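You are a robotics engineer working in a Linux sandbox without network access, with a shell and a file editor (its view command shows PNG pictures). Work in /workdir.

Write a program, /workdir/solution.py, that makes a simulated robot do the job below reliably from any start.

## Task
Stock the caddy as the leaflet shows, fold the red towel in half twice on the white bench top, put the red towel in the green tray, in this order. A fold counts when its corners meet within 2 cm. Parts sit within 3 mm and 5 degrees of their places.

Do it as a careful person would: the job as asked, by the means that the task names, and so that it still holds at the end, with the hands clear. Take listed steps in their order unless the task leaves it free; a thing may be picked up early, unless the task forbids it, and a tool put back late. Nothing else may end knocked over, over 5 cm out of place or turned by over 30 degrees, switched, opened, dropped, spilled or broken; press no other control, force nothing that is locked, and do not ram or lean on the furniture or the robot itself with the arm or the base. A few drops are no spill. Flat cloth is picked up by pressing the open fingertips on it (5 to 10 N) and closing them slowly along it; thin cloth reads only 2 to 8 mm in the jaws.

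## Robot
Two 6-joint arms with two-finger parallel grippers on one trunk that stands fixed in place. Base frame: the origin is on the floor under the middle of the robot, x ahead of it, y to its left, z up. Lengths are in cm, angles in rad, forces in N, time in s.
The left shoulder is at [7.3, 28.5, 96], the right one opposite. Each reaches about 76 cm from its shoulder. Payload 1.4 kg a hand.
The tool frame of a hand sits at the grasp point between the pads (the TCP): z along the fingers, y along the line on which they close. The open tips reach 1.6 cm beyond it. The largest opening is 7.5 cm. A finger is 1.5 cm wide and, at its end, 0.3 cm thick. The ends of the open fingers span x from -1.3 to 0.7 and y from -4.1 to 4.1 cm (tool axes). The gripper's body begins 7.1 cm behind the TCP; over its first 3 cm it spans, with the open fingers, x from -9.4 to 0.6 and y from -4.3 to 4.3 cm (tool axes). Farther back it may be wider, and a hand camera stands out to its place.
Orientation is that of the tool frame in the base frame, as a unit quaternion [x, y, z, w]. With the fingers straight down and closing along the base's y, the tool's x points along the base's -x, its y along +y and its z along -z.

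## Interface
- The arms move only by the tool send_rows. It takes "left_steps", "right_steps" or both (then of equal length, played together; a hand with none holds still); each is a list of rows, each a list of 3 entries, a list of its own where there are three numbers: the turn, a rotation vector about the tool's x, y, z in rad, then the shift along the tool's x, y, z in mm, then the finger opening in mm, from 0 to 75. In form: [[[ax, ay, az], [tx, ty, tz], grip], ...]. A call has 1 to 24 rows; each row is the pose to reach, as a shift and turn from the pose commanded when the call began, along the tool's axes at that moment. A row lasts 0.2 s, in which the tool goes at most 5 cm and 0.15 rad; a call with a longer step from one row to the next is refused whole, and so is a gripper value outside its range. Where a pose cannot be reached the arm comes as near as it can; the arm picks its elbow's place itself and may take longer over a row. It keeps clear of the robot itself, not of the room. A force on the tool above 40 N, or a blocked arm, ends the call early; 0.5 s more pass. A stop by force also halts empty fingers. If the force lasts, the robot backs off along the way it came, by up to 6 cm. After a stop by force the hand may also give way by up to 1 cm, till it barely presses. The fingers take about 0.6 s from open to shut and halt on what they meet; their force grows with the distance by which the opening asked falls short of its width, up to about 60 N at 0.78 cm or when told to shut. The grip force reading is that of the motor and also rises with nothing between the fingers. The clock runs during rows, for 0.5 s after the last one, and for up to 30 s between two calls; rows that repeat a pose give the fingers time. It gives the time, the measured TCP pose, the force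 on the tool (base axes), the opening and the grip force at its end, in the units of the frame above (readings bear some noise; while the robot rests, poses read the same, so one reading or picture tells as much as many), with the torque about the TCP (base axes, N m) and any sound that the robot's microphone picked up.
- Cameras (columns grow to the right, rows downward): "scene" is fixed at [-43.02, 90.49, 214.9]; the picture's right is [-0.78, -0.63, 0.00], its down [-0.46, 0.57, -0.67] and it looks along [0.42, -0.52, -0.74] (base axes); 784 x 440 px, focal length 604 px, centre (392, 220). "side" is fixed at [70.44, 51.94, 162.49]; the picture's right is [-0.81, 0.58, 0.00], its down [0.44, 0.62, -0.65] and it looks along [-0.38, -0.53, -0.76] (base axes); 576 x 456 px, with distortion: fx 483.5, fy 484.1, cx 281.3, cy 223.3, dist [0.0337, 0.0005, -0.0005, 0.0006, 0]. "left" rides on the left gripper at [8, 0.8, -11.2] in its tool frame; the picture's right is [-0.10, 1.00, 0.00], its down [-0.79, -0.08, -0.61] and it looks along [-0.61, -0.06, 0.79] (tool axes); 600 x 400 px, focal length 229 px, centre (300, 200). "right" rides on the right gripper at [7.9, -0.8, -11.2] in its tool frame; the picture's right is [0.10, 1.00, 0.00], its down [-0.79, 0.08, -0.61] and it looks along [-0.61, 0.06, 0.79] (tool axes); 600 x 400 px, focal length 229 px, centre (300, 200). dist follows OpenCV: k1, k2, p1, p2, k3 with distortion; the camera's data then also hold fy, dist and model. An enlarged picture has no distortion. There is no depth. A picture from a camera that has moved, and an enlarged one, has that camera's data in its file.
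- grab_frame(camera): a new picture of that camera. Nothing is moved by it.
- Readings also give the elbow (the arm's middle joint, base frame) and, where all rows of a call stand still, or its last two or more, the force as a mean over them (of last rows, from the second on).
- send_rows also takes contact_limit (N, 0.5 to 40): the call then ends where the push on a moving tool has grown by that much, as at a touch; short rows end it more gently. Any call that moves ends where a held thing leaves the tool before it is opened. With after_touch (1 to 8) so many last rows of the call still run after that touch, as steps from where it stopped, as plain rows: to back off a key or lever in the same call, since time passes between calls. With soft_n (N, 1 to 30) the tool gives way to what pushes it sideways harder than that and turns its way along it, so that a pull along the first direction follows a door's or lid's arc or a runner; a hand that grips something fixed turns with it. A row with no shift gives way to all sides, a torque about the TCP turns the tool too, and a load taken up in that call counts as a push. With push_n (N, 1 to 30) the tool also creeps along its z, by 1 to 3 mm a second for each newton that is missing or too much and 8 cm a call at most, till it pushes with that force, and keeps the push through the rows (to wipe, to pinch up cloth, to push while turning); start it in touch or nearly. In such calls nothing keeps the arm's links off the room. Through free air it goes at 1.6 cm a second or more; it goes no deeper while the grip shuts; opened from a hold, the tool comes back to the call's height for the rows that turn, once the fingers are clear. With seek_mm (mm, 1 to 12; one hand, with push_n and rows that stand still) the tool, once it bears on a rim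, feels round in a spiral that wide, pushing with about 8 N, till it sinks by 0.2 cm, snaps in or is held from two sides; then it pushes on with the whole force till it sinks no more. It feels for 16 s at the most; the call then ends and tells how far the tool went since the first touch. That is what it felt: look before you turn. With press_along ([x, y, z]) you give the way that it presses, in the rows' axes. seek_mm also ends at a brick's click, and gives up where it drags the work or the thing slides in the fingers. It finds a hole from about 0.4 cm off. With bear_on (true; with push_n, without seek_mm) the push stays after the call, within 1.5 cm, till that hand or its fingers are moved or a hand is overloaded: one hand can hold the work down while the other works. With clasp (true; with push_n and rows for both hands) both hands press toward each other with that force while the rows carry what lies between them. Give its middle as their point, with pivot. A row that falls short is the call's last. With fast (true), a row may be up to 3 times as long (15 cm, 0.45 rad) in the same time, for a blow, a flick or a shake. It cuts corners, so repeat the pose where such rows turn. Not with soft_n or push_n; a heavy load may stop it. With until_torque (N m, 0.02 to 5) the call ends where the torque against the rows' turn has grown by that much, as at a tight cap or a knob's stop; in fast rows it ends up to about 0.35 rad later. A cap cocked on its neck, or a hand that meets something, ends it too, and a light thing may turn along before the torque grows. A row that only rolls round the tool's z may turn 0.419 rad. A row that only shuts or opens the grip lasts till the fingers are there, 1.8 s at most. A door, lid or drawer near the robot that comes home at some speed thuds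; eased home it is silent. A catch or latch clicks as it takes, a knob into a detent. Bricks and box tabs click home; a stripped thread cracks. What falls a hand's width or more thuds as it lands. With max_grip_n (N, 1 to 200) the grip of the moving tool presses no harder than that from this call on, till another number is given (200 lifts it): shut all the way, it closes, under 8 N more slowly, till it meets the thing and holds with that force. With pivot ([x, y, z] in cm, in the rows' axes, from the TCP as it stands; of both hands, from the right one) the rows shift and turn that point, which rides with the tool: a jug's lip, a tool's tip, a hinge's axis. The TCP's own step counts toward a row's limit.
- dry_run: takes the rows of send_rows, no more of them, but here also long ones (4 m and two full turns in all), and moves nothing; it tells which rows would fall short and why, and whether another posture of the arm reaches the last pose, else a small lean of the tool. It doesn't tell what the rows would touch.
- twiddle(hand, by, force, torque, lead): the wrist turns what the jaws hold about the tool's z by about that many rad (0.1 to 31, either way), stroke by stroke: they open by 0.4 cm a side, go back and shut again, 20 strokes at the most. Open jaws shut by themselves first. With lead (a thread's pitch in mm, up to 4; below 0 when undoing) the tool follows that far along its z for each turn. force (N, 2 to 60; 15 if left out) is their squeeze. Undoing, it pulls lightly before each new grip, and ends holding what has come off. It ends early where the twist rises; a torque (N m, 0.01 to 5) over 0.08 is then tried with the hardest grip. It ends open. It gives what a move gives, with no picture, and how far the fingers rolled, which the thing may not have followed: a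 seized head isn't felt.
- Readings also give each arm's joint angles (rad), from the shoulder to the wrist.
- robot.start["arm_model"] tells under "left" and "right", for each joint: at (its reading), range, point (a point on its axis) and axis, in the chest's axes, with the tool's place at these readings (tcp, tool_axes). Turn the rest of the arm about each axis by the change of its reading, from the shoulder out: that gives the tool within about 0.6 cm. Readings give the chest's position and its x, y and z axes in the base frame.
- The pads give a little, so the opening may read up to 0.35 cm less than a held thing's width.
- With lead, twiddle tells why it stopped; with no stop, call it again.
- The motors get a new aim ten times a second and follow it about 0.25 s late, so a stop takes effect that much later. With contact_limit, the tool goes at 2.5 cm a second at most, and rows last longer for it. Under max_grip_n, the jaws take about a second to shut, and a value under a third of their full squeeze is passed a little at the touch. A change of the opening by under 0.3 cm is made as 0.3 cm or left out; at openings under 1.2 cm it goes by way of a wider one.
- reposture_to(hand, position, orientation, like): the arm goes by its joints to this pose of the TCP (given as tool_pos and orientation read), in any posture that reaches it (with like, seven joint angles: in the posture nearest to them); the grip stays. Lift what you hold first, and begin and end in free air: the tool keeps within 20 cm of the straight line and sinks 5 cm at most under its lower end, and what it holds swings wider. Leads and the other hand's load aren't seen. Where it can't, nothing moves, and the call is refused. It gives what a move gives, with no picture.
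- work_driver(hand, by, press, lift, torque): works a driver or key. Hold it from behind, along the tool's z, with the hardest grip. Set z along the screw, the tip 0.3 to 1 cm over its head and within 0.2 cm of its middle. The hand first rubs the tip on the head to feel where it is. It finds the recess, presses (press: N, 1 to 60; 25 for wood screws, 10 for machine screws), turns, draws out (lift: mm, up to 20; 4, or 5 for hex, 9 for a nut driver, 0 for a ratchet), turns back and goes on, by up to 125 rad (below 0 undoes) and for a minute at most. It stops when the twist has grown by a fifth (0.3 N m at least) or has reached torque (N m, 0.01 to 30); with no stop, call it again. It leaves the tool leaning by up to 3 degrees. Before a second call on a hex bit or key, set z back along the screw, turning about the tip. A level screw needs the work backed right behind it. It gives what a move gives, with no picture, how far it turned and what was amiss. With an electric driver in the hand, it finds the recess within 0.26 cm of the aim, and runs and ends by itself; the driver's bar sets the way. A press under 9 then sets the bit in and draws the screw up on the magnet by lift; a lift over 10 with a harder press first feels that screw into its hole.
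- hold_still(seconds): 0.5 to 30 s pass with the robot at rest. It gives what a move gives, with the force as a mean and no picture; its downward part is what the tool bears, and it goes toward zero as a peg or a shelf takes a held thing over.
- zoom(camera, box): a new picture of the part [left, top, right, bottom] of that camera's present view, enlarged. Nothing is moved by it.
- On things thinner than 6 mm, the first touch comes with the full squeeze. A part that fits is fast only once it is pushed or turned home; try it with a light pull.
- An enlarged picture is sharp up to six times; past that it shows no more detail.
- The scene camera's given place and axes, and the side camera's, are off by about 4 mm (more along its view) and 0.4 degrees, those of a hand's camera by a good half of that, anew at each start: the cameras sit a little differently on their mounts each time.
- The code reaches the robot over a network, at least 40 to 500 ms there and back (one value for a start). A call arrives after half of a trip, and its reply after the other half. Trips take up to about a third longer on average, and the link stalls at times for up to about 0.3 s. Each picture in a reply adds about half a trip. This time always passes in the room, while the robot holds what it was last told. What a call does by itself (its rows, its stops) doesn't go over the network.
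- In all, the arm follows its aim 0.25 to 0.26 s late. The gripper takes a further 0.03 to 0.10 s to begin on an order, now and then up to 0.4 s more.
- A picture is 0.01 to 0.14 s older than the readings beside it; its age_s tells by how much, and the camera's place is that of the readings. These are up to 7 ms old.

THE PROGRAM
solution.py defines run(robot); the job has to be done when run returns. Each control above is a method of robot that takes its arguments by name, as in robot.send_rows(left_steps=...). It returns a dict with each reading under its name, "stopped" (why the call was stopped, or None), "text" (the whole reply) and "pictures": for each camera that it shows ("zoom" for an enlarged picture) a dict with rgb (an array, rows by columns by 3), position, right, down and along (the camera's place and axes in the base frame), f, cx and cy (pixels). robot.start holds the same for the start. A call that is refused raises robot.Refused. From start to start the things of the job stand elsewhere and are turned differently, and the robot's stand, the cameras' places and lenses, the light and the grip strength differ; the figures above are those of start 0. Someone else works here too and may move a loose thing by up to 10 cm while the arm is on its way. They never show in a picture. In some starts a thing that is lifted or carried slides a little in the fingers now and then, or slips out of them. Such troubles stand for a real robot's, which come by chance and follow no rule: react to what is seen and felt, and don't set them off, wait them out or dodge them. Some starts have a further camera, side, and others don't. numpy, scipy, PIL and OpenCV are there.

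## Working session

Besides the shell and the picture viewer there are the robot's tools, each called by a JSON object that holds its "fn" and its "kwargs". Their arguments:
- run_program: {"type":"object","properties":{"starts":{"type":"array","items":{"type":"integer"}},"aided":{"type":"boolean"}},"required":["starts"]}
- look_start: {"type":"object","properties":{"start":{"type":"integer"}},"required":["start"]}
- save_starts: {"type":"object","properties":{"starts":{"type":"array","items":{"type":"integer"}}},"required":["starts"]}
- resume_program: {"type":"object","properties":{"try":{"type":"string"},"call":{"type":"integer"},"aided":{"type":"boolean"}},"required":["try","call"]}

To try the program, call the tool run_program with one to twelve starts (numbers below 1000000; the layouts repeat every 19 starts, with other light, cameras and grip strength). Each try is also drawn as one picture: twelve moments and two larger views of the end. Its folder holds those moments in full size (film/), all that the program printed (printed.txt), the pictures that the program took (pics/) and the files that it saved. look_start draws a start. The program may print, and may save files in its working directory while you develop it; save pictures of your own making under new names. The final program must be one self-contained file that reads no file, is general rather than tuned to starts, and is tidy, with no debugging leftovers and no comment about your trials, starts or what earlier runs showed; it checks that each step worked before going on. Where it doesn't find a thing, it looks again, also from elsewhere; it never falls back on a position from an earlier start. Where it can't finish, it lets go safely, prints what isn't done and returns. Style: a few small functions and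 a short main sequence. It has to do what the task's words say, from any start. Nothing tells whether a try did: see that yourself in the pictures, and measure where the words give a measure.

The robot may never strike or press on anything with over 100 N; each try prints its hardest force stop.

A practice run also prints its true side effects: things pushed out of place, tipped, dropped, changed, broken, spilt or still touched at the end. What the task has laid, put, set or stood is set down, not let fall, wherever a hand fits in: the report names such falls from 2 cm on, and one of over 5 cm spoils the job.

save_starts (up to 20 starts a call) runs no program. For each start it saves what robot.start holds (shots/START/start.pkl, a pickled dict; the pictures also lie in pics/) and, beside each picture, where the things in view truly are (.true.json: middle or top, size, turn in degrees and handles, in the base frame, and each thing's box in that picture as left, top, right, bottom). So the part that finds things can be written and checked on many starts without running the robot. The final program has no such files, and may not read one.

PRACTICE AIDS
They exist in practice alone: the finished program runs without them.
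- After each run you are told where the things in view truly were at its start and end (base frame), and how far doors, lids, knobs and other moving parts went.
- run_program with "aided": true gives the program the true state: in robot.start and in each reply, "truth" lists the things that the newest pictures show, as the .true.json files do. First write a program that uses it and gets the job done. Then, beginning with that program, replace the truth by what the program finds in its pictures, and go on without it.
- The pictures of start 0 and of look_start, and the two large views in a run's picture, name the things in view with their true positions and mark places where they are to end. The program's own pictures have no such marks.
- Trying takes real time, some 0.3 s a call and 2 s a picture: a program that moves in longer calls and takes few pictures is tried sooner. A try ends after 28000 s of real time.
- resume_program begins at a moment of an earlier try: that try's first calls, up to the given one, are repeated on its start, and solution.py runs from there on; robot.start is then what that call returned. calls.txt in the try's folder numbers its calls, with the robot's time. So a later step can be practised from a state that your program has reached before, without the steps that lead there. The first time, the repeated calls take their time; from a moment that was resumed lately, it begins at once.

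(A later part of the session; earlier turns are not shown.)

```bash
cd /workdir; cat src/d_items.py src/f_plan.py src/g_stock.py
```

```text
# ---------------------------------------------------------------- the things to stock

# Round things as cylinders from the label up, each (radius, bottom, top, coloured, rounding of the top edge).
# A wax block as half its thickness, half its length and its height.
ZINC = [(1.3, 1.35, 3.5, True, 0), (1.27, 4.7, 7.1, True, 0.2)]
STACKS = {"spray": [(1.75, 1.95, 7.4, True, 0), (1.085, 8.74, 10.9, False, 0.24)],
          "lotion": [(2.25, 2.44, 8.6, True, 0), (1.28, 10.22, 12.0, False, 0.24)],
          "horn": [(2.0, 1.74, 6.3, True, 0), (0.76, 7.6, 9.1, False, 0), (1.78, 12.48, 12.5, True, 0.02)],
          "yellow": ZINC, "blue": ZINC, "green": ZINC, "pink": ZINC}
WAX, WAX_BAND, WAX_ROUND = (1.11, 4.1, 5.5), 2.37, 0.42
GRIP_HEIGHT = {"spray": 6.6, "lotion": 7.7, "horn": 6.1, "grey": 4.9, "teal": 4.9,
               "yellow": 6.0, "blue": 6.0, "green": 6.0, "pink": 6.0}


def thickness(name):
    return 2 * (STACKS[name][0][0] if name in STACKS else WAX[0])


def height(name):
    return STACKS[name][-1][2] if name in STACKS else WAX[2]


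def gap(points, T, half, radius, top):
    """How far points are from an upright box with rounded edges."""
    p = apply(inv(T), points)
    flat = abs(p[..., :2]) - half
    both = np.stack([norm(np.maximum(flat, 0), axis=-1) + np.minimum(flat.max(-1), 0) - radius, p[..., 2] - top], -1)
    return norm(np.maximum(both, 0), axis=-1) + np.minimum(both.max(-1), 0)


def solids(name, T):
    if name in STACKS:
        return [(T, (0, 0), radius, min(top + 0.9, height(name))) for radius, _, top, *_ in STACKS[name]]
    return [(T, WAX[:2], 0, WAX[2])]


def round_outline(name, eye):
    """The edges of a round thing that are seen from a place in its frame."""
    parts = []
    for radius, bottom, top, coloured, rounding in STACKS[name]:
        colour, flank = name if coloured else None, np.degrees(np.arccos(min(radius / norm(eye[:2]), 1)))
        levels = np.linspace(bottom, top - rounding, 8 if parts else 16)
        N = np.repeat(np.c_[ray(heading(eye) + np.array([-flank, flank])), [0, 0]], len(levels), 0)
        sides = colour, segments(radius * N + np.tile(levels, 2)[:, None] * UP, UP), N
        N = np.c_[ray(heading(eye) + np.linspace(-0.85, 0.85, 20) * flank), np.zeros(20)]
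        hem = None if parts else name, segments(radius * N + bottom * UP, np.cross(N, UP)), np.tile(-UP, (20, 1))
        parts += [hem] if top - bottom < 1 else [sides] if parts and coloured else [sides, hem]
    N = np.c_[ray(heading(eye) + np.linspace(110, 250, 20)), np.zeros(20)]
    core = (radius - rounding) * N + (top - rounding) * UP
    return parts + [(colour, *rounded_edge(core, np.cross(N, UP), N + UP, rounding, eye))]


def rounded_edge(core, along, outward, rounding, eye):
    """The outline of an edge that is rounded about a line of points, and its normals."""
    N = unit(np.cross(along, core - eye))
    N *= np.sign((N * outward).sum(-1, keepdims=True))
    return segments(core + rounding * N, along), N


def wax_outline(name, eye):
    """The same for a wax block: its outline, and the borders of its band on the faces in sight."""
    axes, centre = np.eye(3), UP * WAX[2] / 2
    half = np.array(WAX) - centre
    faces = [(k, s) for k in range(3) for s in (-1, 1)]
    seen = [(k, s) for k, s in faces if s * (eye - centre)[k] > half[k] - WAX_ROUND]
    parts = []
    for k, s in seen:
        for j, t in [(j, t) for j, t in faces if j != k and (j, t) not in seen]:
            i, outward = 3 - j - k, s * axes[k] + t * axes[j]
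            run = np.linspace(-1, 1, int(5 * half[i]) + 2) * (half[i] - WAX_ROUND)
            core = centre + (half - WAX_ROUND) * outward + run[:, None] * axes[i]
            P, N = rounded_edge(core, axes[i], outward, WAX_ROUND, eye)
            banded = abs(core[:, 1]) < WAX_BAND
            parts += [(colour, P[which], N[which]) for colour, which in ((name, banded), (None, ~banded)) if which.any()]
        for t in (-1, 1) if k != 1 and s * (eye - centre)[k] > half[k] + 2 else ():
            run = np.linspace(-1, 1, 10)[:, None] * (half[2 - k] - WAX_ROUND) * axes[2 - k]
            border = centre + s * half * axes[k] + t * WAX_BAND * axes[1] + run
            parts.append((name, segments(border, axes[2 - k]), np.tile(t * axes[1], (10, 1))))
    return parts


def item_outline(name, T=np.eye(4)):
    """The outline of a thing that has the pose T in the frame to be fitted."""
    def outline(eye):
        parts = (round_outline if name in STACKS else wax_outline)(name, apply(inv(T), eye))
        return [(colour, apply(T, P), N @ T[:3, :3].T) for colour, P, N in parts]
    return outline


def hull(name, T, margin=0.0, bottom=0.0):
    """Points round a thing, from some height up."""
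    if name not in STACKS:
        x, y = np.add(WAX[:2], margin)
        return apply(T, grid([-x, x], [-y, y], [bottom, WAX[2] + margin]).reshape(-1, 3))
    rings = [(STACKS[name][0][0], bottom)] + [(radius, min(top + 0.9, height(name))) for radius, _, top, *_ in STACKS[name]]
    return apply(T, [(*(radius + margin) * d, z) for radius, z in rings for d in ray(np.arange(0, 360, 20))])


def round_evidence(view, name, feet, yaw):
    """How much a round thing seems to stand at each place, and how much of it is in sight there."""
    radius, bottom, top, *_ = STACKS[name][0]
    top = height(name) if STACKS[name] is ZINC else top
    toward = unit((view.T[:3, 3] - feet) * [1, 1, 0])
    aside = np.cross(UP, toward)

    def look(spots):
        uv = view.project(np.stack([feet + a * toward + b * aside + z * UP for a, b, z in spots], 1))
        return view.sample(view.like(name), uv).mean(1), view.clear(uv).mean(1)

    levels = np.linspace(bottom + 0.5, top - 0.3, 5)
    inner, seen = look([(a * radius, b * radius, z) for a, b in ((1, 0), (0.5, 0.7), (0.5, -0.7)) for z in levels])
    flanks, _ = look([(0, b * (radius + 0.7), z) for b in (-1, 1) for z in levels])
    ends, _ = look([(radius + 0.5, 0, 0), (-STACKS[name][-1][0] - 0.5, 0, height(name) + 0.5)])
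    return inner - 0.8 * flanks - 0.4 * ends, seen


def wax_evidence(view, name, feet, yaw):
    """The same for a wax block: a coloured band between two pale ends."""
    R = standing((0, 0), yaw)[:3, :3]
    face = np.sign((view.T[:3, 3] - feet) @ R[:, 0])[:, None] * R[:, 0]

    def look(image, ys):
        spots = [feet + face * x + y * R[:, 1] + z * UP for y in ys for x, z in ((-0.5, 5.5), (0.5, 5.5), (1.1, 4.7))]
        uv = view.project(np.stack(spots, 1))
        return view.sample(image, uv).mean(1), view.clear(uv).mean(1)

    band, seen = look(view.like(name), (-1.6, 0, 1.6))
    dark, _ = look(view.light, (-1.6, 0, 1.6))
    pale = np.minimum(*[look(view.like("pale"), (s * 2.9, s * 3.5))[0] for s in (-1, 1)])
    light = np.minimum(*[look(view.light, (s * 2.9, s * 3.5))[0] for s in (-1, 1)])
    return np.sqrt(band) * pale * np.clip((light - dark) / 0.45, 0, 1), seen


def candidates(views, name, places, count):
    """The poses among the places, well apart, at which the views show most of a thing's colours."""
    feet = np.c_[places, np.full(len(places), BENCH)]
    middle = feet + UP * 5
    feet = feet[sum(view.sample(view.like(name), view.project(middle[:, None]))[:, 0] for view in views) > 0.15]
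    if not len(feet):
        return []
    yaws, scores = [0] if name in STACKS else range(0, 180, 10), []
    for yaw in yaws:
        found = np.array([(round_evidence if name in STACKS else wax_evidence)(view, name, feet, yaw) for view in views])
        weight = np.clip(found[:, 1] * 2.5 - 1.5, 0, 1)
        scores.append((found[:, 0] * weight).sum(0) / (weight.sum(0) + 0.5))
    scores, poses = np.array(scores), []
    while len(poses) < count and scores.max() > 0.1:
        k, i = np.unravel_index(scores.argmax(), scores.shape)
        poses.append(standing(feet[i], yaws[k]))
        scores[:, norm(feet - feet[i], axis=1) < (1.3 if name in STACKS else 1.8)] = 0
    return poses


def fit_standing(view, name, T):
    """Fit a thing that stands near a pose. Returns its pose and the share of its edges that fit."""
    spread = [0.006, 0.006, 0 if name in STACKS else 0.15, 1.0, 1.0, 0.15]
    x, _, share = fit_outline(view, item_outline(name), T, np.diag(np.square(spread)), 0.7)
    F = nudged(T, x)
    middle = apply(F, UP * GRIP_HEIGHT[name])
    return standing(middle, heading(F[:, 0])), share


def in_sight(view, name, T):
    return view.clear(view.project(hull(name, T))).mean() > 0.75


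def search_item(views, name, places, count=16):
    """The pose among the places at which a thing's edges fit the views best, and how well they do."""
    best = 0.0, None
    for T in candidates(views, name, places, count):
        fits = [fit_standing(view, name, T) for view in views if in_sight(view, name, T)]
        for F, _ in fits:
            alike = [(G, share) for G, share in fits if norm(G[:2, 3] - F[:2, 3]) < 0.8]
            score = sum(share for _, share in alike) / (0.5 + 0.5 * len(fits))
            best = max(best, (score, max(alike, key=lambda fit: fit[1])[0]), key=lambda option: option[0])
        if best[0] > 0.9:
            break
    return best[::-1]


# ---------------------------------------------------------------- planning a grasp

PLATE = (pose((4, 0, 0)), (12, 45), 0, 86.0)
POST = {hand: (FOOT[hand], (0, 0), 7.0, 5.0) for hand in SIDE}


def clearance(rig, T, opening, things):
    """How near the right hand comes to the things, the caddy, the robot's plate and the room behind and beside them."""
    points, caddy = apply(T, hand_points("right", opening)), rig.caddy()
    boxes = [solid for name, at in things.items() for solid in solids(name, at)]
    boxes += [PLATE, POST["right"], (caddy, CADDY[:2], 0, 0)]
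    wrist = apply(T, np.negative(TCP))
    arm = np.r_[points, [wrist + [*(12 * ray(bearing("right", wrist))), 0] @ np.diag([T[2, 2] ** 2] * 3)]]
    behind = caddy[0, 3] + 12 + 0.5 * (arm[:, 2] - BENCH) - arm[:, 0]
    beside = arm[:, 1] - (caddy[1, 3] - 33)
    return min(behind.min(), beside.min(), *(gap(points, *box).min() for box in boxes))


def merit(rig, T, opening, things):
    """How good a tool pose is: clear of things first, with an easy wrist second."""
    q = joints("right", T)
    return min(clearance(rig, T, opening, things), 1.5) - 0.06 * q[5] ** 2 - 0.1 * (q[4] - np.pi / 2) ** 2


def best_pose(rig, name, at, hold, opening, things, rise=0.0):
    """The best tool pose for a thing that is at a pose and is held so; a round thing may be turned any way."""
    best = -np.inf, None
    for turn in range(0, 360, 10 if name in STACKS else 180):
        upright = at @ pose(turn=UP * np.radians(turn)) @ hold
        try:
            above = within_reach("right", shifted(upright, UP * rise), 0 if name in STACKS else 20, at[:3, 3], [0])
            T = within_reach("right", shifted(above, -UP * rise), 0 if name in STACKS else 6, at[:3, 3], [0])
        except Failed:
            continue
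        score = merit(rig, T, opening, things) - 0.05 * angle_between(T, upright)
        best = max(best, (score, T), key=lambda option: option[0])
    return best


def grip_on(name, tilt):
    """The tool's pose in a thing's frame. A tall thing is held short, clear of the palm, and lower by a well tilted hand."""
    tall = height(name) > 10
    return tool((0, 0, GRIP_HEIGHT[name] - tall * (tilt > 40)), 90, tilt) @ pose((0, 0, -0.6 * tall))


def plan_grasp(rig, name, things):
    """The tool pose at which to take a thing so that it can also be put in its pocket."""
    others = {other: at for other, at in things.items() if other != name}
    best = -np.inf, None
    for tilt in range(0, 57, 7):
        hold = grip_on(name, tilt)
        take, T = best_pose(rig, name, things[name], hold, thickness(name) + 1.8, others, 3)
        put, _ = best_pose(rig, name, seat(rig, name), hold, thickness(name) + 0.8, others, 5)
        score = min(take, put) + 0.3 * max(take, put) - 0.01 * abs(tilt - (21 if name in STACKS else 10))
        best = max(best, (score, T), key=lambda option: option[0])
    if best[0] < -1.0:
        raise Failed(f"the hand has no room to take the {name} thing")
    return best[1]


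# ---------------------------------------------------------------- stocking the caddy

ASIDES = (None, 0, 0.25, -0.25, None, 0)


class Held:
    """A thing in the right hand. Its pose in the tool's frame is followed by its label, should it slide or swing."""

    def __init__(self, rig, name, at):
        self.rig, self.name, self.width, self.stood = rig, name, rig.width("right"), at
        T = inv(rig.at("right")) @ at
        axis, grip = T[:3, 2 if name in STACKS else 0], apply(T, UP * GRIP_HEIGHT[name])
        squared = unit(axis * ([1, 0, 1] if name in STACKS else [0, 1, 0]))
        self.pose = self.first = shifted(turned(T, np.cross(axis, squared), grip), (0, -grip[1], 0))
        if name in STACKS:
            self.before = rig.look("right", hull(name, self.at(), 1.0))
            radius, _, top, *_ = STACKS[name][0]
            facing = heading(apply(inv(self.at()), self.before.T[:3, 3]))
            z, angle = np.moveaxis(grid(np.arange(0.3, top, 0.1), facing + np.linspace(-55, 55, 24)), -1, 0)
            self.label = apply(self.first, np.dstack([radius * ray(angle), z]))

    def at(self):
        return self.rig.at("right") @ self.pose

    def pattern(self, view, slip, blur):
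        uv = view.project(apply(view.T @ inv(self.rig.mounts["right"]) @ slip, self.label))
        patch = view.sample(view.tones, uv)
        fine = cv2.GaussianBlur(patch, (0, 0), blur) - cv2.GaussianBlur(patch, (0, 0), 3 * blur + 3)
        return unit((np.tanh(6 * fine) * view.clear(uv)[..., None]).ravel())

    def slip(self, view):
        """How the label has moved in the tool's frame since the thing was gripped."""
        down = -self.first[:3, 2]
        ways = np.array([down, np.cross([0, 1, 0], down), [0, 1, 0]])
        before = {blur: self.pattern(self.before, np.eye(4), blur) for blur in (2.0, 0.8)}

        def moved(x):
            return pose(x[1:] @ ways, (0, x[0], 0))

        def cost(x, blur):
            return 0.02 * np.log1p(np.sum((x / [0.1, 0.6, 0.3, 0.1]) ** 2)) - before[blur] @ self.pattern(view, moved(x), blur)

        coarse = sorted(grid(np.arange(-0.45, 0.46, 0.05), np.arange(-0.6, 3, 0.2), [0], [0]).reshape(-1, 4), key=lambda x: cost(x, 2.0))
        simplex = np.r_[np.zeros((1, 4)), np.diag([0.03, 0.1, 0.1, 0.05])]
        best = min((optimize.minimize(cost, x, 0.8, "Nelder-Mead", options={"initial_simplex": x + simplex, "xatol": 0.004})
                    for x in [np.zeros(4)] + coarse[:5]), key=lambda result: result.fun)
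        return moved(best.x * (best.fun < -0.4))

    def measure(self, view):
        """Find it in a picture; if the fingers are at another width, it has slid until its neck or cap caught."""
        guesses = [self.slip(view) @ self.first if self.name in STACKS else self.first]
        if abs(self.rig.width("right") - self.width) > 0.25:
            guesses += [self.first @ pose((0, 0, -down)) for down in np.arange(1, 7, 0.4)]
        prior = np.diag(np.square([0.015, 0.025, 0.015, 0.25, 0.2, 0.25]))
        fits = [fit_outline(view, item_outline(self.name, guess), self.rig.at("right"), prior, 0.4) for guess in guesses]
        guess, (x, _, share) = max(zip(guesses, fits), key=lambda option: option[1][2])
        self.pose = pose(x[3:], x[:3]) @ guess if share > 0.35 else guesses[0]


def stands_near(view, name, T, span):
    """The pose of a thing if it stands within a span of this one, else None."""
    axis = np.arange(-span, span + 0.1, 0.4)
    fits = fit_standing(view, name, T), search_item([view], name, T[:2, 3] + grid(axis, axis).reshape(-1, 2), 3)
    found, score = max(fits, key=lambda fit: fit[1])
    return found if score > 0.5 else None


def look_again(rig, name, T):
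    """Where a thing stands now, seen from a little farther off; None if it is not near its old pose."""
    travel(rig, {"right": viewpoint("right", T[:3, 3], 0, 12, TRAVEL)})
    return stands_near(rig.look("right", hull(name, T, 6)), name, T, 4)


def take(rig, name, things):
    """Grip a thing where it stands. Returns it as held, or None if it was not there."""
    grasp = plan_grasp(rig, name, things)
    above = within_reach("right", raised(grasp, BENCH + height(name) + 3.5))
    rig.opening["right"] = thickness(name) + 1.8
    if travel(rig, {"right": within_reach("right", raised(above, TRAVEL))}) or rig.move({"right": [above]}):
        return None
    found = stands_near(rig.look("right", hull(name, things[name], 2.5)), name, things[name], 1.6)
    if found is None:
        found = look_again(rig, name, things[name])
        if found is None or norm((found - things[name])[:2, 3]) > 1.6:
            return None
        rig.move({"right": [within_reach("right", raised(above, TRAVEL))]}, by_joints=True)
    turn = 0 if name in STACKS else (heading(found[:, 0]) - heading(things[name][:, 0]) + 90) % 180 - 90
    grasp = shifted(turned(grasp, UP * np.radians(turn), things[name][:3, 3]), (found - things[name])[:3, 3])
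    things[name] = found
    for z in (BENCH + height(name) + 2.2, grasp[2, 3] + 1, grasp[2, 3]):
        if rig.move({"right": [within_reach("right", raised(grasp, z))]}, 8):
            return None
    rig.grip(["right"], [0], max_grip_n=40)
    if abs(rig.width("right") - thickness(name)) > 0.5:
        rig.grip(["right"], [thickness(name) + 1.8])
        return None
    return Held(rig, name, found)


def sight(rig, held, filled):
    """Look past the held thing at the caddy and measure both. Tells whether the caddy is where it was."""
    near = apply(seat(rig, held.name, 0), grid([-6, 6], [-6, 6], [0]).reshape(-1, 3))
    for nudge in (0.1, 0.3):
        view = rig.look("right", np.r_[hull(held.name, held.at(), 0.5), near])
        free = view.free.copy()
        view.hide(hull(held.name, held.at(), 0.3))
        hide_stock(rig, view, filled)
        if rig.learn(view, nudge=nudge) > 0.5:
            view.free = free
            held.measure(view)
            return True
    return False


def over_pocket(rig, held, aim, z):
    """The tool pose, turned about as the aim is, that has the held thing's foot at a height over its pocket's rim."""
    at = seat(rig, held.name, z)
    step = 1 if held.name in STACKS else 180
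    options = [at @ pose(turn=UP * np.radians(turn)) @ inv(held.pose) for turn in range(0, 360, step)]
    T = max(options, key=lambda T: np.trace(T[:3, :3].T @ aim[:3, :3]))
    return within_reach("right", T, pivot=at[:3, 3])


def foot(rig, held):
    return apply(inv(seat(rig, held.name, 0)) @ held.at(), (0, 0, 0))


def lower_in(rig, held, aim):
    """Lower the held thing by steps, straight into its pocket."""
    for z in (1.5, 0.9, 0.4, -0.3, -0.7):
        if rig.move({"right": [over_pocket(rig, held, aim, z)]}, 5) or foot(rig, held)[2] < -0.7:
            break


def tip_in(rig, held, aim, aside, others):
    """Dip the thing's near edge into the pocket, draw it back against the pocket's wall and stand it up there."""
    upright, radius = over_pocket(rig, held, aim, 0), POCKETS[held.name][2] or SLOT[1]
    across = unit(upright[:3, 1] * [1, 1, 0])
    ahead = np.cross(across, UP)
    edge = seat(rig, held.name, 0)[:3, 3] - radius * ahead

    def at(tip, far, side, z):
        return shifted(turned(upright, -tip * across, edge), far * ahead + (aside + side) * across + z * UP)

    tip = min(0.55 / radius, 0.32)
    while tip > 0.1 and (clearance(rig, at(tip, 0, 0, -0.5), held.width, others) < 0 or not reachable("right", at(tip, 0.5, 0, 1.5))):
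        tip -= 0.03
    if not any(rig.move({"right": [at(tip, 0.5, 0, z)]}, 5) for z in (1.5, 0.7, 0.1)):
        slide = [at(tip, 0.5 - 1.3 * t, 0.3 * np.sin(4 * np.pi * t), -1.1) for t in np.linspace(0, 1, 13)]
        rig.send({"right": [rig.at("right")] + slide + [at(tip * t, -0.2 - 0.6 * t, 0, -1.3) for t in np.linspace(1, 0, 9)]})


def push_home(rig, held):
    """Push the held thing to the pocket's floor if its foot has entered. Tells whether it is there."""
    left = foot(rig, held)[2] + POCKET_DEPTH
    if left < POCKET_DEPTH - 0.5:
        rig.send({"right": [rig.read("right"), shifted(rig.read("right"), -UP * (left + 0.1))]})
    return foot(rig, held)[2] < 0.9 - POCKET_DEPTH


def approach(rig, held, aim, filled):
    """Bring the held thing close over its pocket. Tells whether the caddy is where it was."""
    if norm(foot(rig, held)[:2]) > 2 or angle_between(rig.at("right"), aim) > 30:
        pocket = seat(rig, held.name, 0)[:3, 3]
        turn = np.clip(heading(-aim[:, 0]) - bearing("right", pocket), -35, 35)
        travel(rig, {"right": viewpoint("right", pocket - [3, 0, 0], turn, 18, TRAVEL + 2)})
        if not rig.holds("right") or not sight(rig, held, filled):
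            return False
        travel(rig, {"right": within_reach("right", raised(over_pocket(rig, held, aim, 0), TRAVEL))})
    rig.move({"right": [over_pocket(rig, held, aim, 2.8)]}, 10)
    rig.move({"right": [over_pocket(rig, held, aim, 2.1)]}, 5)
    return rig.holds("right") and sight(rig, held, filled)


def put_in(rig, held, things, filled):
    """Carry the held thing to its pocket and set it in. Tells whether it went in."""
    name = held.name
    others = {other: T for other, T in things.items() if other != name}
    aim = None
    for aside in ASIDES:
        if aim is None:
            _, aim = best_pose(rig, name, seat(rig, name), inv(held.pose), thickness(name) + 0.8, others, 5)
        if aim is None or not rig.holds("right"):
            return False
        if not approach(rig, held, aim, filled):
            if rig.holds("right"):
                refind_caddy(rig, things, filled)
            aim = None
            continue
        if aside is None:
            lower_in(rig, held, aim)
        else:
            tip_in(rig, held, aim, aside, others)
        if push_home(rig, held):
            rig.grip(["right"], [thickness(name) + 1.0] * 2)
            return True
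        rig.shift(["right"], [UP * 4], 8)
    return False


def refind_caddy(rig, things, filled):
    travel(rig, {"right": parked("right")})
    find_caddy(rig, filled)
    for turn in (30, -20):
        travel(rig, {"right": viewpoint("right", rig.caddy()[:3, 3], turn, 20, 101)})
        learn_from_caddy(rig, "right", filled)
    things.update({name: seat(rig, name) for name in filled})


def is_seated(rig, name):
    """Rise from a pocket and see, from there or from beside it, whether its thing stands in it."""
    T, prior = seat(rig, name), np.diag(np.square([0.05, 0.05, 0.02, 0.3, 0.3, 0.5]))
    rise(rig, ["right"])
    for turn in (None, 30, -30):
        if turn:
            travel(rig, {"right": viewpoint("right", T[:3, 3], turn, 20, TRAVEL + 2)})
        x, _, share = fit_outline(rig.look("right", hull(name, T, 2.0)), item_outline(name), T, prior, 0.5)
        if share > 0.35 and norm(x[3:]) < 0.8 and norm(x[:2]) < 0.12:
            return True
    return False


def put_back(rig, held):
    """Stand the held thing gently where it was taken."""
    T = held.stood @ inv(held.pose)
    travel(rig, {"right": within_reach("right", raised(T, TRAVEL))})
    for up, speed in ((3, 10), (-0.3, 3)):
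        rig.move({"right": [within_reach("right", shifted(T, UP * up), pivot=held.stood[:3, 3])]}, speed)
    rig.grip(["right"], [thickness(held.name) + 1.8] * 2)


def stock(rig, name, things, filled):
    """One try at taking a thing to its pocket. Tells whether it now stands there."""
    held = take(rig, name, things) if name in things else None
    if held is None:
        return False
    try:
        return put_in(rig, held, things, filled) and is_seated(rig, name)
    finally:
        if rig.holds("right"):
            put_back(rig, held)


def stock_caddy(rig, names=POCKETS):
    things, filled = survey(rig, list(POCKETS)), []
    for name in names:
        for _ in range(4):
            if stock(rig, name, things, filled):
                break
            rise(rig, ["right"])
            rig.opening["right"] = 7.5
            things = {**survey(rig, [other for other in POCKETS if other not in filled]),
                      **{other: things[other] for other in filled}}
        else:
            raise Failed(f"the {name} thing is not in its pocket")
        things[name] = seat(rig, name)
        filled.append(name)
```

```bash
cd /workdir; for d in runs/02[0-9]_*; do awk '/\] F1 /{f=$0; getline; while($0 !~ /SEE/ && (getline)>0); sub(/.*\}/,"",f); s=$0; sub(/.*SEE/,"",s); sub(/flat.*/,"",s); print f, "|", s}' $d/log.txt | sed "s|^|$(basename $d) |"; done | cut -c1-150 | head -50
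```

```text
021_start114  [ 0.8 -0.5  0.9] [ 1.1 -0.1  0.1] |  area 603 [15.59 42.2 ] yaw -89.6 [38.56 -0.76] True 
022_start133  [ 1.1 -0.2  0.6] [ 1.2 -0.3 -0.1] |  area 607 [15.41 41.99] yaw -89.4 [38.29  0.1 ] True 
022_start134  [ 1.1 -0.1  1. ] [1.5 0.2 0. ] |  area 601 [16.03 41.73] yaw 88.0 [39.19 15.16] True 
022_start135  [ 0.9 -0.3  1. ] [1.3 0.  0. ] |  area 596 [15.24 41.77] yaw -89.3 [44.89 14.84] True 
022_start138  [ 1.2 -0.5  1. ] [ 1.5 -0.   0. ] |  area 614 [15.49 42.02] yaw 89.0 [38.59  9.97] True 
022_start140  [-2.5 -1.4 -1.3] [-0.8  0.2 -0.6] |  area 602 [15.66 42.08] yaw -88.7 [38.33  9.72] True 
022_start143  [ 0.9 -0.5  0.9] [ 0.7 -0.1  0.4] |  area 609 [15.9  41.76] yaw 88.5 [38.84  4.91] True 
022_start146  [ 1.1 -0.5  0.9] [ 1.2 -0.2  0. ] |  area 606 [15.68 41.94] yaw 89.4 [38.92  9.87] True 
022_start148  [ 0.5 -0.5  0.8] [ 1.4  0.  -0.1] |  area 604 [15.35 41.75] yaw -89.4 [40.73 -0.01] True 
022_start149  [ 1.3 -0.4  1.2] [ 0.7 -0.1  0.6] |  area 611 [15.96 42.12] yaw -90.0 [38.74  9.81] True 
022_start150  [ 0.5 -0.8  0.9] [ 3.5 -5.1  2. ] |  area 426 [16.94 36.85] yaw 85.8 [32.09 -4.06] True 
022_start150  [ 1.1 -0.5  1.1] [ 1.2 -0.1  0.4] |  area 603 [15.64 41.84] yaw -89.4 [38.4   4.58] True 
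022_start151  [-1.5 -0.5 -0.5] [-0.7 -0.2 -1.2] |  area 617 [15.81 42.27] yaw 89.3 [39.    9.81] True 
023_start114  [ 0.8 -0.5  0.9] [ 1.4 -0.1 -0.1] |  area 599 [15.49 42.13] yaw -89.5 [38.62 -0.68] True 
024_start152  [-0.6 -0.3 -0.5] [-1.1 -0.2 -1. ] |  area 620 [15.43 42.32] yaw 89.4 [38.8   0.13] True 
024_start153  [ 3.8 -1.1  0. ] [ 0.9 -0.8  0.1] |  area 627 [16.17 42.38] yaw -89.6 [39.1 14.4] True 
024_start153  [-3.4  0.8  0.2] [-0.6  0.9 -0.5] | [1436 4283 p170] DONE
024_start157  [ 0.9 -0.7  1. ] [ 0.8 -0.3  0.3] |  area 610 [15.5  42.09] yaw -89.4 [38.7   9.85] True 
024_start159  [ 1.8 -1.3  1. ] [-0.3 -1.   0.3] |  area 599 [15.36 42.84] yaw -90.0 [38.32 10.07] True 
024_start161  [ 0.6 -0.4  0.9] [ 1.  -0.   0.2] |  area 607 [15.42 42.28] yaw -89.2 [40.83 10.06] True 
024_start162  [ 1.  -0.4  0.9] [1.1 0.  0.2] |  area 607 [15.65 42.16] yaw 89.6 [39.16  4.99] True 
024_start165  [ 0.7 -0.7  1. ] [ 0.7 -0.3  0.4] |  area 598 [15.15 42.22] yaw 89.6 [38.83  9.74] True 
024_start167  [ 0.7 -0.4  1.1] [1. 0. 0.] |  area 612 [15.53 42.1 ] yaw -88.7 [41.35 -0.19] True 
024_start167  [-0.4  0.4 -0.4] [-1.3 -0.  -0.2] |  area 605 [15.31 42.01] yaw 89.8 [41.39 -0.24] True 
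024_start168  [ 0.9 -0.4  0.9] [ 1.2 -0.2  0. ] |  area 603 [15.57 41.96] yaw -88.9 [38.28  9.32] True 
024_start169  [ 0.8 -0.2  1. ] [1.1 0.2 0.1] |  area 606 [15.25 41.94] yaw -89.2 [38.28  4.5 ] True 
024_start170  [ 1.9 -0.8  0.9] [ 0.5 -0.7  0.4] |  area 618 [15.89 42.82] yaw 89.2 [38.62  9.93] True 
024_start170  [-1.8  1.7 -0.1] [-0.9  0.3  0.1] |  area 594 [15.15 42.51] yaw 89.6 [38.71  9.95] True 
025_start114  [ 0.7 -0.4  1. ] [ 0.8 -0.2  0.3] |  area 613 [15.9  42.12] yaw -89.8 [38.29 -1.7 ] True 
026_start114  [0.8 0.5 1. ] [ 0.8  0.7 -0.1] |  area 621 [15.94 42.7 ] yaw -89.3 [38.36 -1.57] True 
027_start127  [-0.5  1.3  1. ] [0.7 1.5 0.3] |  area 618 [15.55 43.38] yaw -88.8 [38.1   8.46] True 
```

```bash
cd /workdir; cat dev/x4.py dev/res.py dev/qq.py dev/ed.py; cat dev/wr.py | head -60
```

```text
def roll1(rig, middle, lift, by, opening=2.0, inset=2.5, ahead=5.0):
    x, y = middle[0] - SHORT / 4 + ahead, middle[1]
    spots = {hand: (np.array([x, y + side * (LONG / 2 - inset)]), -side * 90, 4) for hand, side in SIDE.items()}
    if min(tips(rig, h)[2] for h in SIDE) > BENCH + 10: hover(rig, spots, opening)
    rig.opening.update(left=opening, right=opening)
    for up, speed in ((2.6, 7), (lift, 3)): carry(rig, [at_spots(spots, up)], speed + 0.01) if 0 else rig.move({h: [T] for h, T in at_spots(spots, up).items()}, speed)
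    a = {h: tips(rig, h) for h in SIDE}; C0 = tcorn(rig)
    rig.say('ROLL', lift, by, opening, 'z', *['%.2f/%.1f' % (a[h][2] - 74, rig.borne(h)) for h in SIDE])
    sent = dict.fromkeys(SIDE, 0.0)
    for k in range(7):
        left = {h: by - (a[h] - tips(rig, h))[0] for h in SIDE}
        go = {h: min(v, 0.8) for h, v in left.items() if v > 0.2}
        if not go: break
        rig.move({h: [shifted(rig.at(h), (-v, 0, 0))] for h, v in go.items()}, 3)
        for h in go: sent[h] += go[h]
        C = tcorn(rig)
        rig.say('   ', *['%.1f:%.2f z%.2f f%.0f,%.0f' % (sent[h], (a[h] - tips(rig, h))[0], tips(rig, h)[2] - 74, rig.now[h + '_ft_force'][0], rig.borne(h)) for h in SIDE], 'dx', (C - C0)[:, 0].round(1))
    back = {h: sent[h] - (a[h] - tips(rig, h))[0] for h in SIDE}
    rig.move({h: [shifted(rig.at(h), (back[h], 0, 0)), shifted(rig.at(h), (back[h], 0, 4))] for h in SIDE}, 5)
    C = tcorn(rig); rig.say('F1b', 'dx', (C - C0)[:, 0].round(1), (C[1]-C[0]).round(1), (C[2]-C[3]).round(1))
def rolls(rig, site, cloth):
    m = np.array([cloth.middle[0], cloth.middle[1]])
    for v in VAR['rolls']: roll1(rig, m, *v)
    rise(rig, SIDE); return m
import json,fcntl,glob
def _views(run):
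    out=[]
    with open(f'/workdir/runs/{run}/views.pkl','rb') as f:
        while True:
            try: out.append(pickle.load(f))
            except EOFError: return out
def pop(t):
    with open('/workdir/dev/queue.json','r+') as f:
        fcntl.flock(f,fcntl.LOCK_EX);Q=json.load(f);k=[i for i,q in enumerate(Q) if abs(q['t']-t)<1.5][0];q=Q.pop(k);f.seek(0);f.truncate();json.dump(Q,f)
    return q
def resume(robot):
    q=pop(robot.start['t']);e=min(_views(q['src']),key=lambda e:abs(e['now']['t']-q['t']))
    robot.start['pictures']={c:robot.grab_frame(camera=c)['pictures'][c] for c in ('scene','left','right')}
    rig=Rig(robot);rig.errors,rig.doubt,rig.mounts=e['errors'],e['doubt'],e['mounts']
    rig.whites={v['cam']:v['white'] for v in _views(q['src'])};s=q['start']%19
    rig.off=e['extra']['off'];rig.extra=dict(off=rig.off);rig.B=apply(rig.off,[*TAB[s]['B'],74])[:2];rig.trayc=rig.B+[-17,36]
    rig.var=q['var'];VAR.update(rig.var);rig.say('RESUME',q)
    site=Site.__new__(Site);site.right=caddy_bounds(rig)[:,1].max();site.left=min(rig.trayc[1]-11.2,site.right+52);site.y=(site.left+site.right)/2;site.near=max(rig.B[0]-34.5,24.5);site.spreads=1;site.middle=np.array([site.near+14.6,site.y]);site.tried=None
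    return rig,site,tcorn(rig)[:,:2].mean(0) if 'truth' in rig.now else np.array([site.near+14,site.y])
def run(robot):
    rig,site,m=resume(robot)
    try:
        for step in rig.var['steps']:
            cloth=find_towel(rig,m);m=globals()[step](rig,site,cloth)
    except Exception: rig.say(traceback.format_exc())
import json,sys
json.dump([dict(src=s,start=int(s.split('start')[1]),t=t,var=v) for s,t,v in eval(sys.argv[1])],open('/workdir/dev/queue.json','w'))
def edit(p,*pairs):
    s=open(p).read()
    for a,b in pairs:
        if isinstance(a,tuple):
            i=s.index(a[0]);j=s.index(a[1],i) if a[1] else len(s);s=s[:i]+b+s[j:]
        else:
            assert s.count(a)==1,(p,a,s.count(a));s=s.replace(a,b)
    open(p,'w').write(s)

KIND={'horn':'signal horn','lotion':'sun lotion bottle','spray':'sting spray can','teal':'lesson wax block','grey':'lesson wax block'}
def true_rel(rig,name):
    "true centre of the nearest such item, relative to its seat's centre, in the true caddy frame"
    tr=rig.now.get('truth') or [];c=[t for t in tr if t['name']=='lesson caddy' and 'centre' in t]
    if c: rig.tc=standing(c[0]['centre'],c[0]['yaw']+90,77)
    c=[t for t in tr if t['name']==KIND.get(name,'face zinc stick')]
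    if not c or not hasattr(rig,'tc'): return None
    f=lambda t:apply(inv(rig.tc),t['centre'])-[*POCKETS[name][:2],height(name)/2]
    t=min(c,key=lambda t:norm(f(t)[:2]));return f(t),t['tilt']
def wrap(fn,before=None,after=None):
    f=globals()[fn]
    def g(*a,**k):
        if before: before(*a,**k)
        r=f(*a,**k)
        if after: after(r,*a,**k)
        return r
    globals()[fn]=g
def _tag(t):
    def b(rig,name=None,*a,**k): rig.tag=t;rig.extra['name']=name if isinstance(name,str) else None
    return b
wrap('survey',_tag('survey'),lambda r,rig,names:rig.say('survey',{k:v[:2,3].round(1).tolist() for k,v in r.items()}))
def _tk(rig,name,things): rig.tag='take';rig.extra=dict(name=name,things=dict(things))
wrap('take',_tk,lambda r,rig,name,things:rig.say('take',name,r is not None,rig.width('right'),rig.now['right_gripper_force'],'moved',(things[name]-rig.extra['things'][name])[:2,3],'tilt',round(np.degrees(np.arcsin(-rig.at('right')[2,0])))))
def _sb(rig,held,filled): rig.tag='sight';rig.extra.update(name=held.name,item=held.pose,first=held.first,filled=list(filled))
def _sa(r,rig,held,filled):
    if not r: return rig.say('  sight NO CADDY')
    name=held.name;I=inv(seat(rig,name,0))@held.at();t=true_rel(rig,name)
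    rig.say('  sight',name,'foot',foot(rig,held),'dheld',(held.pose-held.first)[:3,3],round(angle_between(held.pose,held.first),1),'err',t and apply(I,UP*height(name)/2)-UP*height(name)/2-t[0],'tilt',round(np.degrees(np.arccos(min(I[2,2],1))),1),t and t[1])
wrap('sight',_sb,_sa)
def _lb(rig,held,aim,*a): rig.trace=lambda:foot(rig,held);rig.traced=[];rig.how='tip %s'%a[0] if a else 'low'
def _la(r,rig,held): rig.trace=None;rig.say('  lower',r,held.name,rig.how,getattr(rig,'inj',None),' '.join(str(v) for v in rig.traced[-3:]),'true',true_rel(rig,held.name));rig.inj=None
wrap('lower_in',_lb);wrap('tip_in',_lb);wrap('push_home',None,_la)
wrap('is_seated',_tag('seated'),lambda r,rig,name:rig.say('  seated',r,true_rel(rig,name)))
wrap('refind_caddy',lambda rig,*a:rig.say('REFIND'))

wrap('look_again',None,lambda r,rig,name,T:rig.say('LOOKAGAIN',name,None if r is None else (r-T)[:2,3]))
wrap('put_back',lambda rig,held:rig.say('PUTBACK',held.name))

_slip=Held.slip
def _sl(s,view):
    r=_slip(s,view);x=twist(r)
    if norm(x*[10,10,10,1,1,1])>.25: s.rig.say('  SLID',s.name,x)
    return r
Held.slip=_sl
_mv=Rig.move
def _m(s,*a,**k):
    r=_mv(s,*a,**k)
    if r and 'blocked' in r: s.say('BLOCKED',s.tag,traceback.extract_stack()[-2].name,traceback.extract_stack()[-3].name)
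    return r
Rig.move=_m
```

```bash
cd /workdir; for d in runs/02[567]_*; do echo $d; grep -E "\] (RESUME|F1|F2|END|FAIL)" $d/log.txt | cut -c1-220; done; cat dev/q42.py | head -30
```

```text
runs/025_start114
[392 0 p0] RESUME {'src': '018_start114', 'start': 114, 't': 392.2, 'var': {'steps': ['fold_open', 'fold_strip'], 'hang': 43, 'grip': 8}}
[426 122 p6] F1 {'steps': ['fold_open', 'fold_strip'], 'hang': 43, 'grip': 8} [ 0.7 -0.4  1. ] [ 0.8 -0.2  0.3]
[453 249 p10] FAIL fold_strip the strip does not lie straight w 7.46 0.44 44.5 -9.3 74.3 | 44.6 -9.8 75.3 | 42.8 -29.7 97.0 | 40.0 -29.2 95.1 0.26 98.2 tips [ 38.  -25.5  96.5]
runs/026_start114
[392 0 p0] RESUME {'src': '018_start114', 'start': 114, 't': 392.2, 'var': {'steps': ['fold_open', 'fold_strip'], 'skew': 20, 'grip': 11}}
[428 139 p6] F1 {'steps': ['fold_open', 'fold_strip'], 'skew': 20, 'grip': 11} [0.8 0.5 1. ] [ 0.8  0.7 -0.1]
[463 256 p10] F2 5.4 (1.4 0.6 0.3) (2.3 1.1 1.2) (-2.7 1.7 2.0) (-0.9 -3.3 5.9) dT [-3.65 -1.65]
runs/027_start127
[395 0 p0] RESUME {'src': '018_start127', 'start': 127, 't': 395.1, 'var': {'steps': ['fold_open', 'fold_strip', 'lay_in_tray'], 'skew': 20, 'grip': 6}}
[434 101 p6] F1 {'steps': ['fold_open', 'fold_strip', 'lay_in_tray'], 'skew': 20, 'grip': 6} [-0.5  1.3  1. ] [0.7 1.5 0.3]
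[467 190 p10] F2 2.5 (0.6 -0.1 0.3) (0.0 1.3 1.3) (0.5 -0.4 2.1) (-1.0 -0.9 2.5) dT [-0.6  -1.25]
[512 342 p17] END 2.5 (0.2 -0.1 0.7) (-1.6 -0.2 1.6) (0.4 0.5 2.3) (0.9 -0.2 2.8) K [-9.38  7.87]
import glob,re,sys,numpy as np
np.set_printoptions(precision=1,suppress=True,linewidth=200)
def nums(s): return [float(x) for x in re.findall(r'-?\d+\.?\d*',s)]
for d in sorted(sum([glob.glob(f'/workdir/runs/{r}*') for r in sys.argv[1:]],[])):
    try: L=[re.sub(r'^\[[^]]*\] ','',l.rstrip()) for l in open(d+'/log.txt')]
    except: continue
    I=[i for i,l in enumerate(L) if l.startswith('> fold_strip')]
    if not I: continue
    S=L[I[0]:];j=next((k for k,l in enumerate(S) if l.startswith('F2')),None)
    if j is None: continue
    S=S[:j+1];g=-nums(next(l for l in S if l.startswith('  nip ')).split('rel')[1])[0]
    out=[]
    for l in S:
        if l.startswith('  carried'):
            C=np.array(nums(l.split(' w ')[1])[2:14]).reshape(4,3);t=np.array(nums(l.split('tips')[1])[-3:]);out.append(f'{C[2]-t}{C[3]-t}')
    C=np.array(nums(S[-2].split(' w ')[1])[2:14]).reshape(4,3)
    print(d[14:17],d[-3:],'g%.1f'%g,out[0],out[-1],'c2-c3',C[2]-C[3],'c2-c1',(C[2]-C[1])[:2])
```

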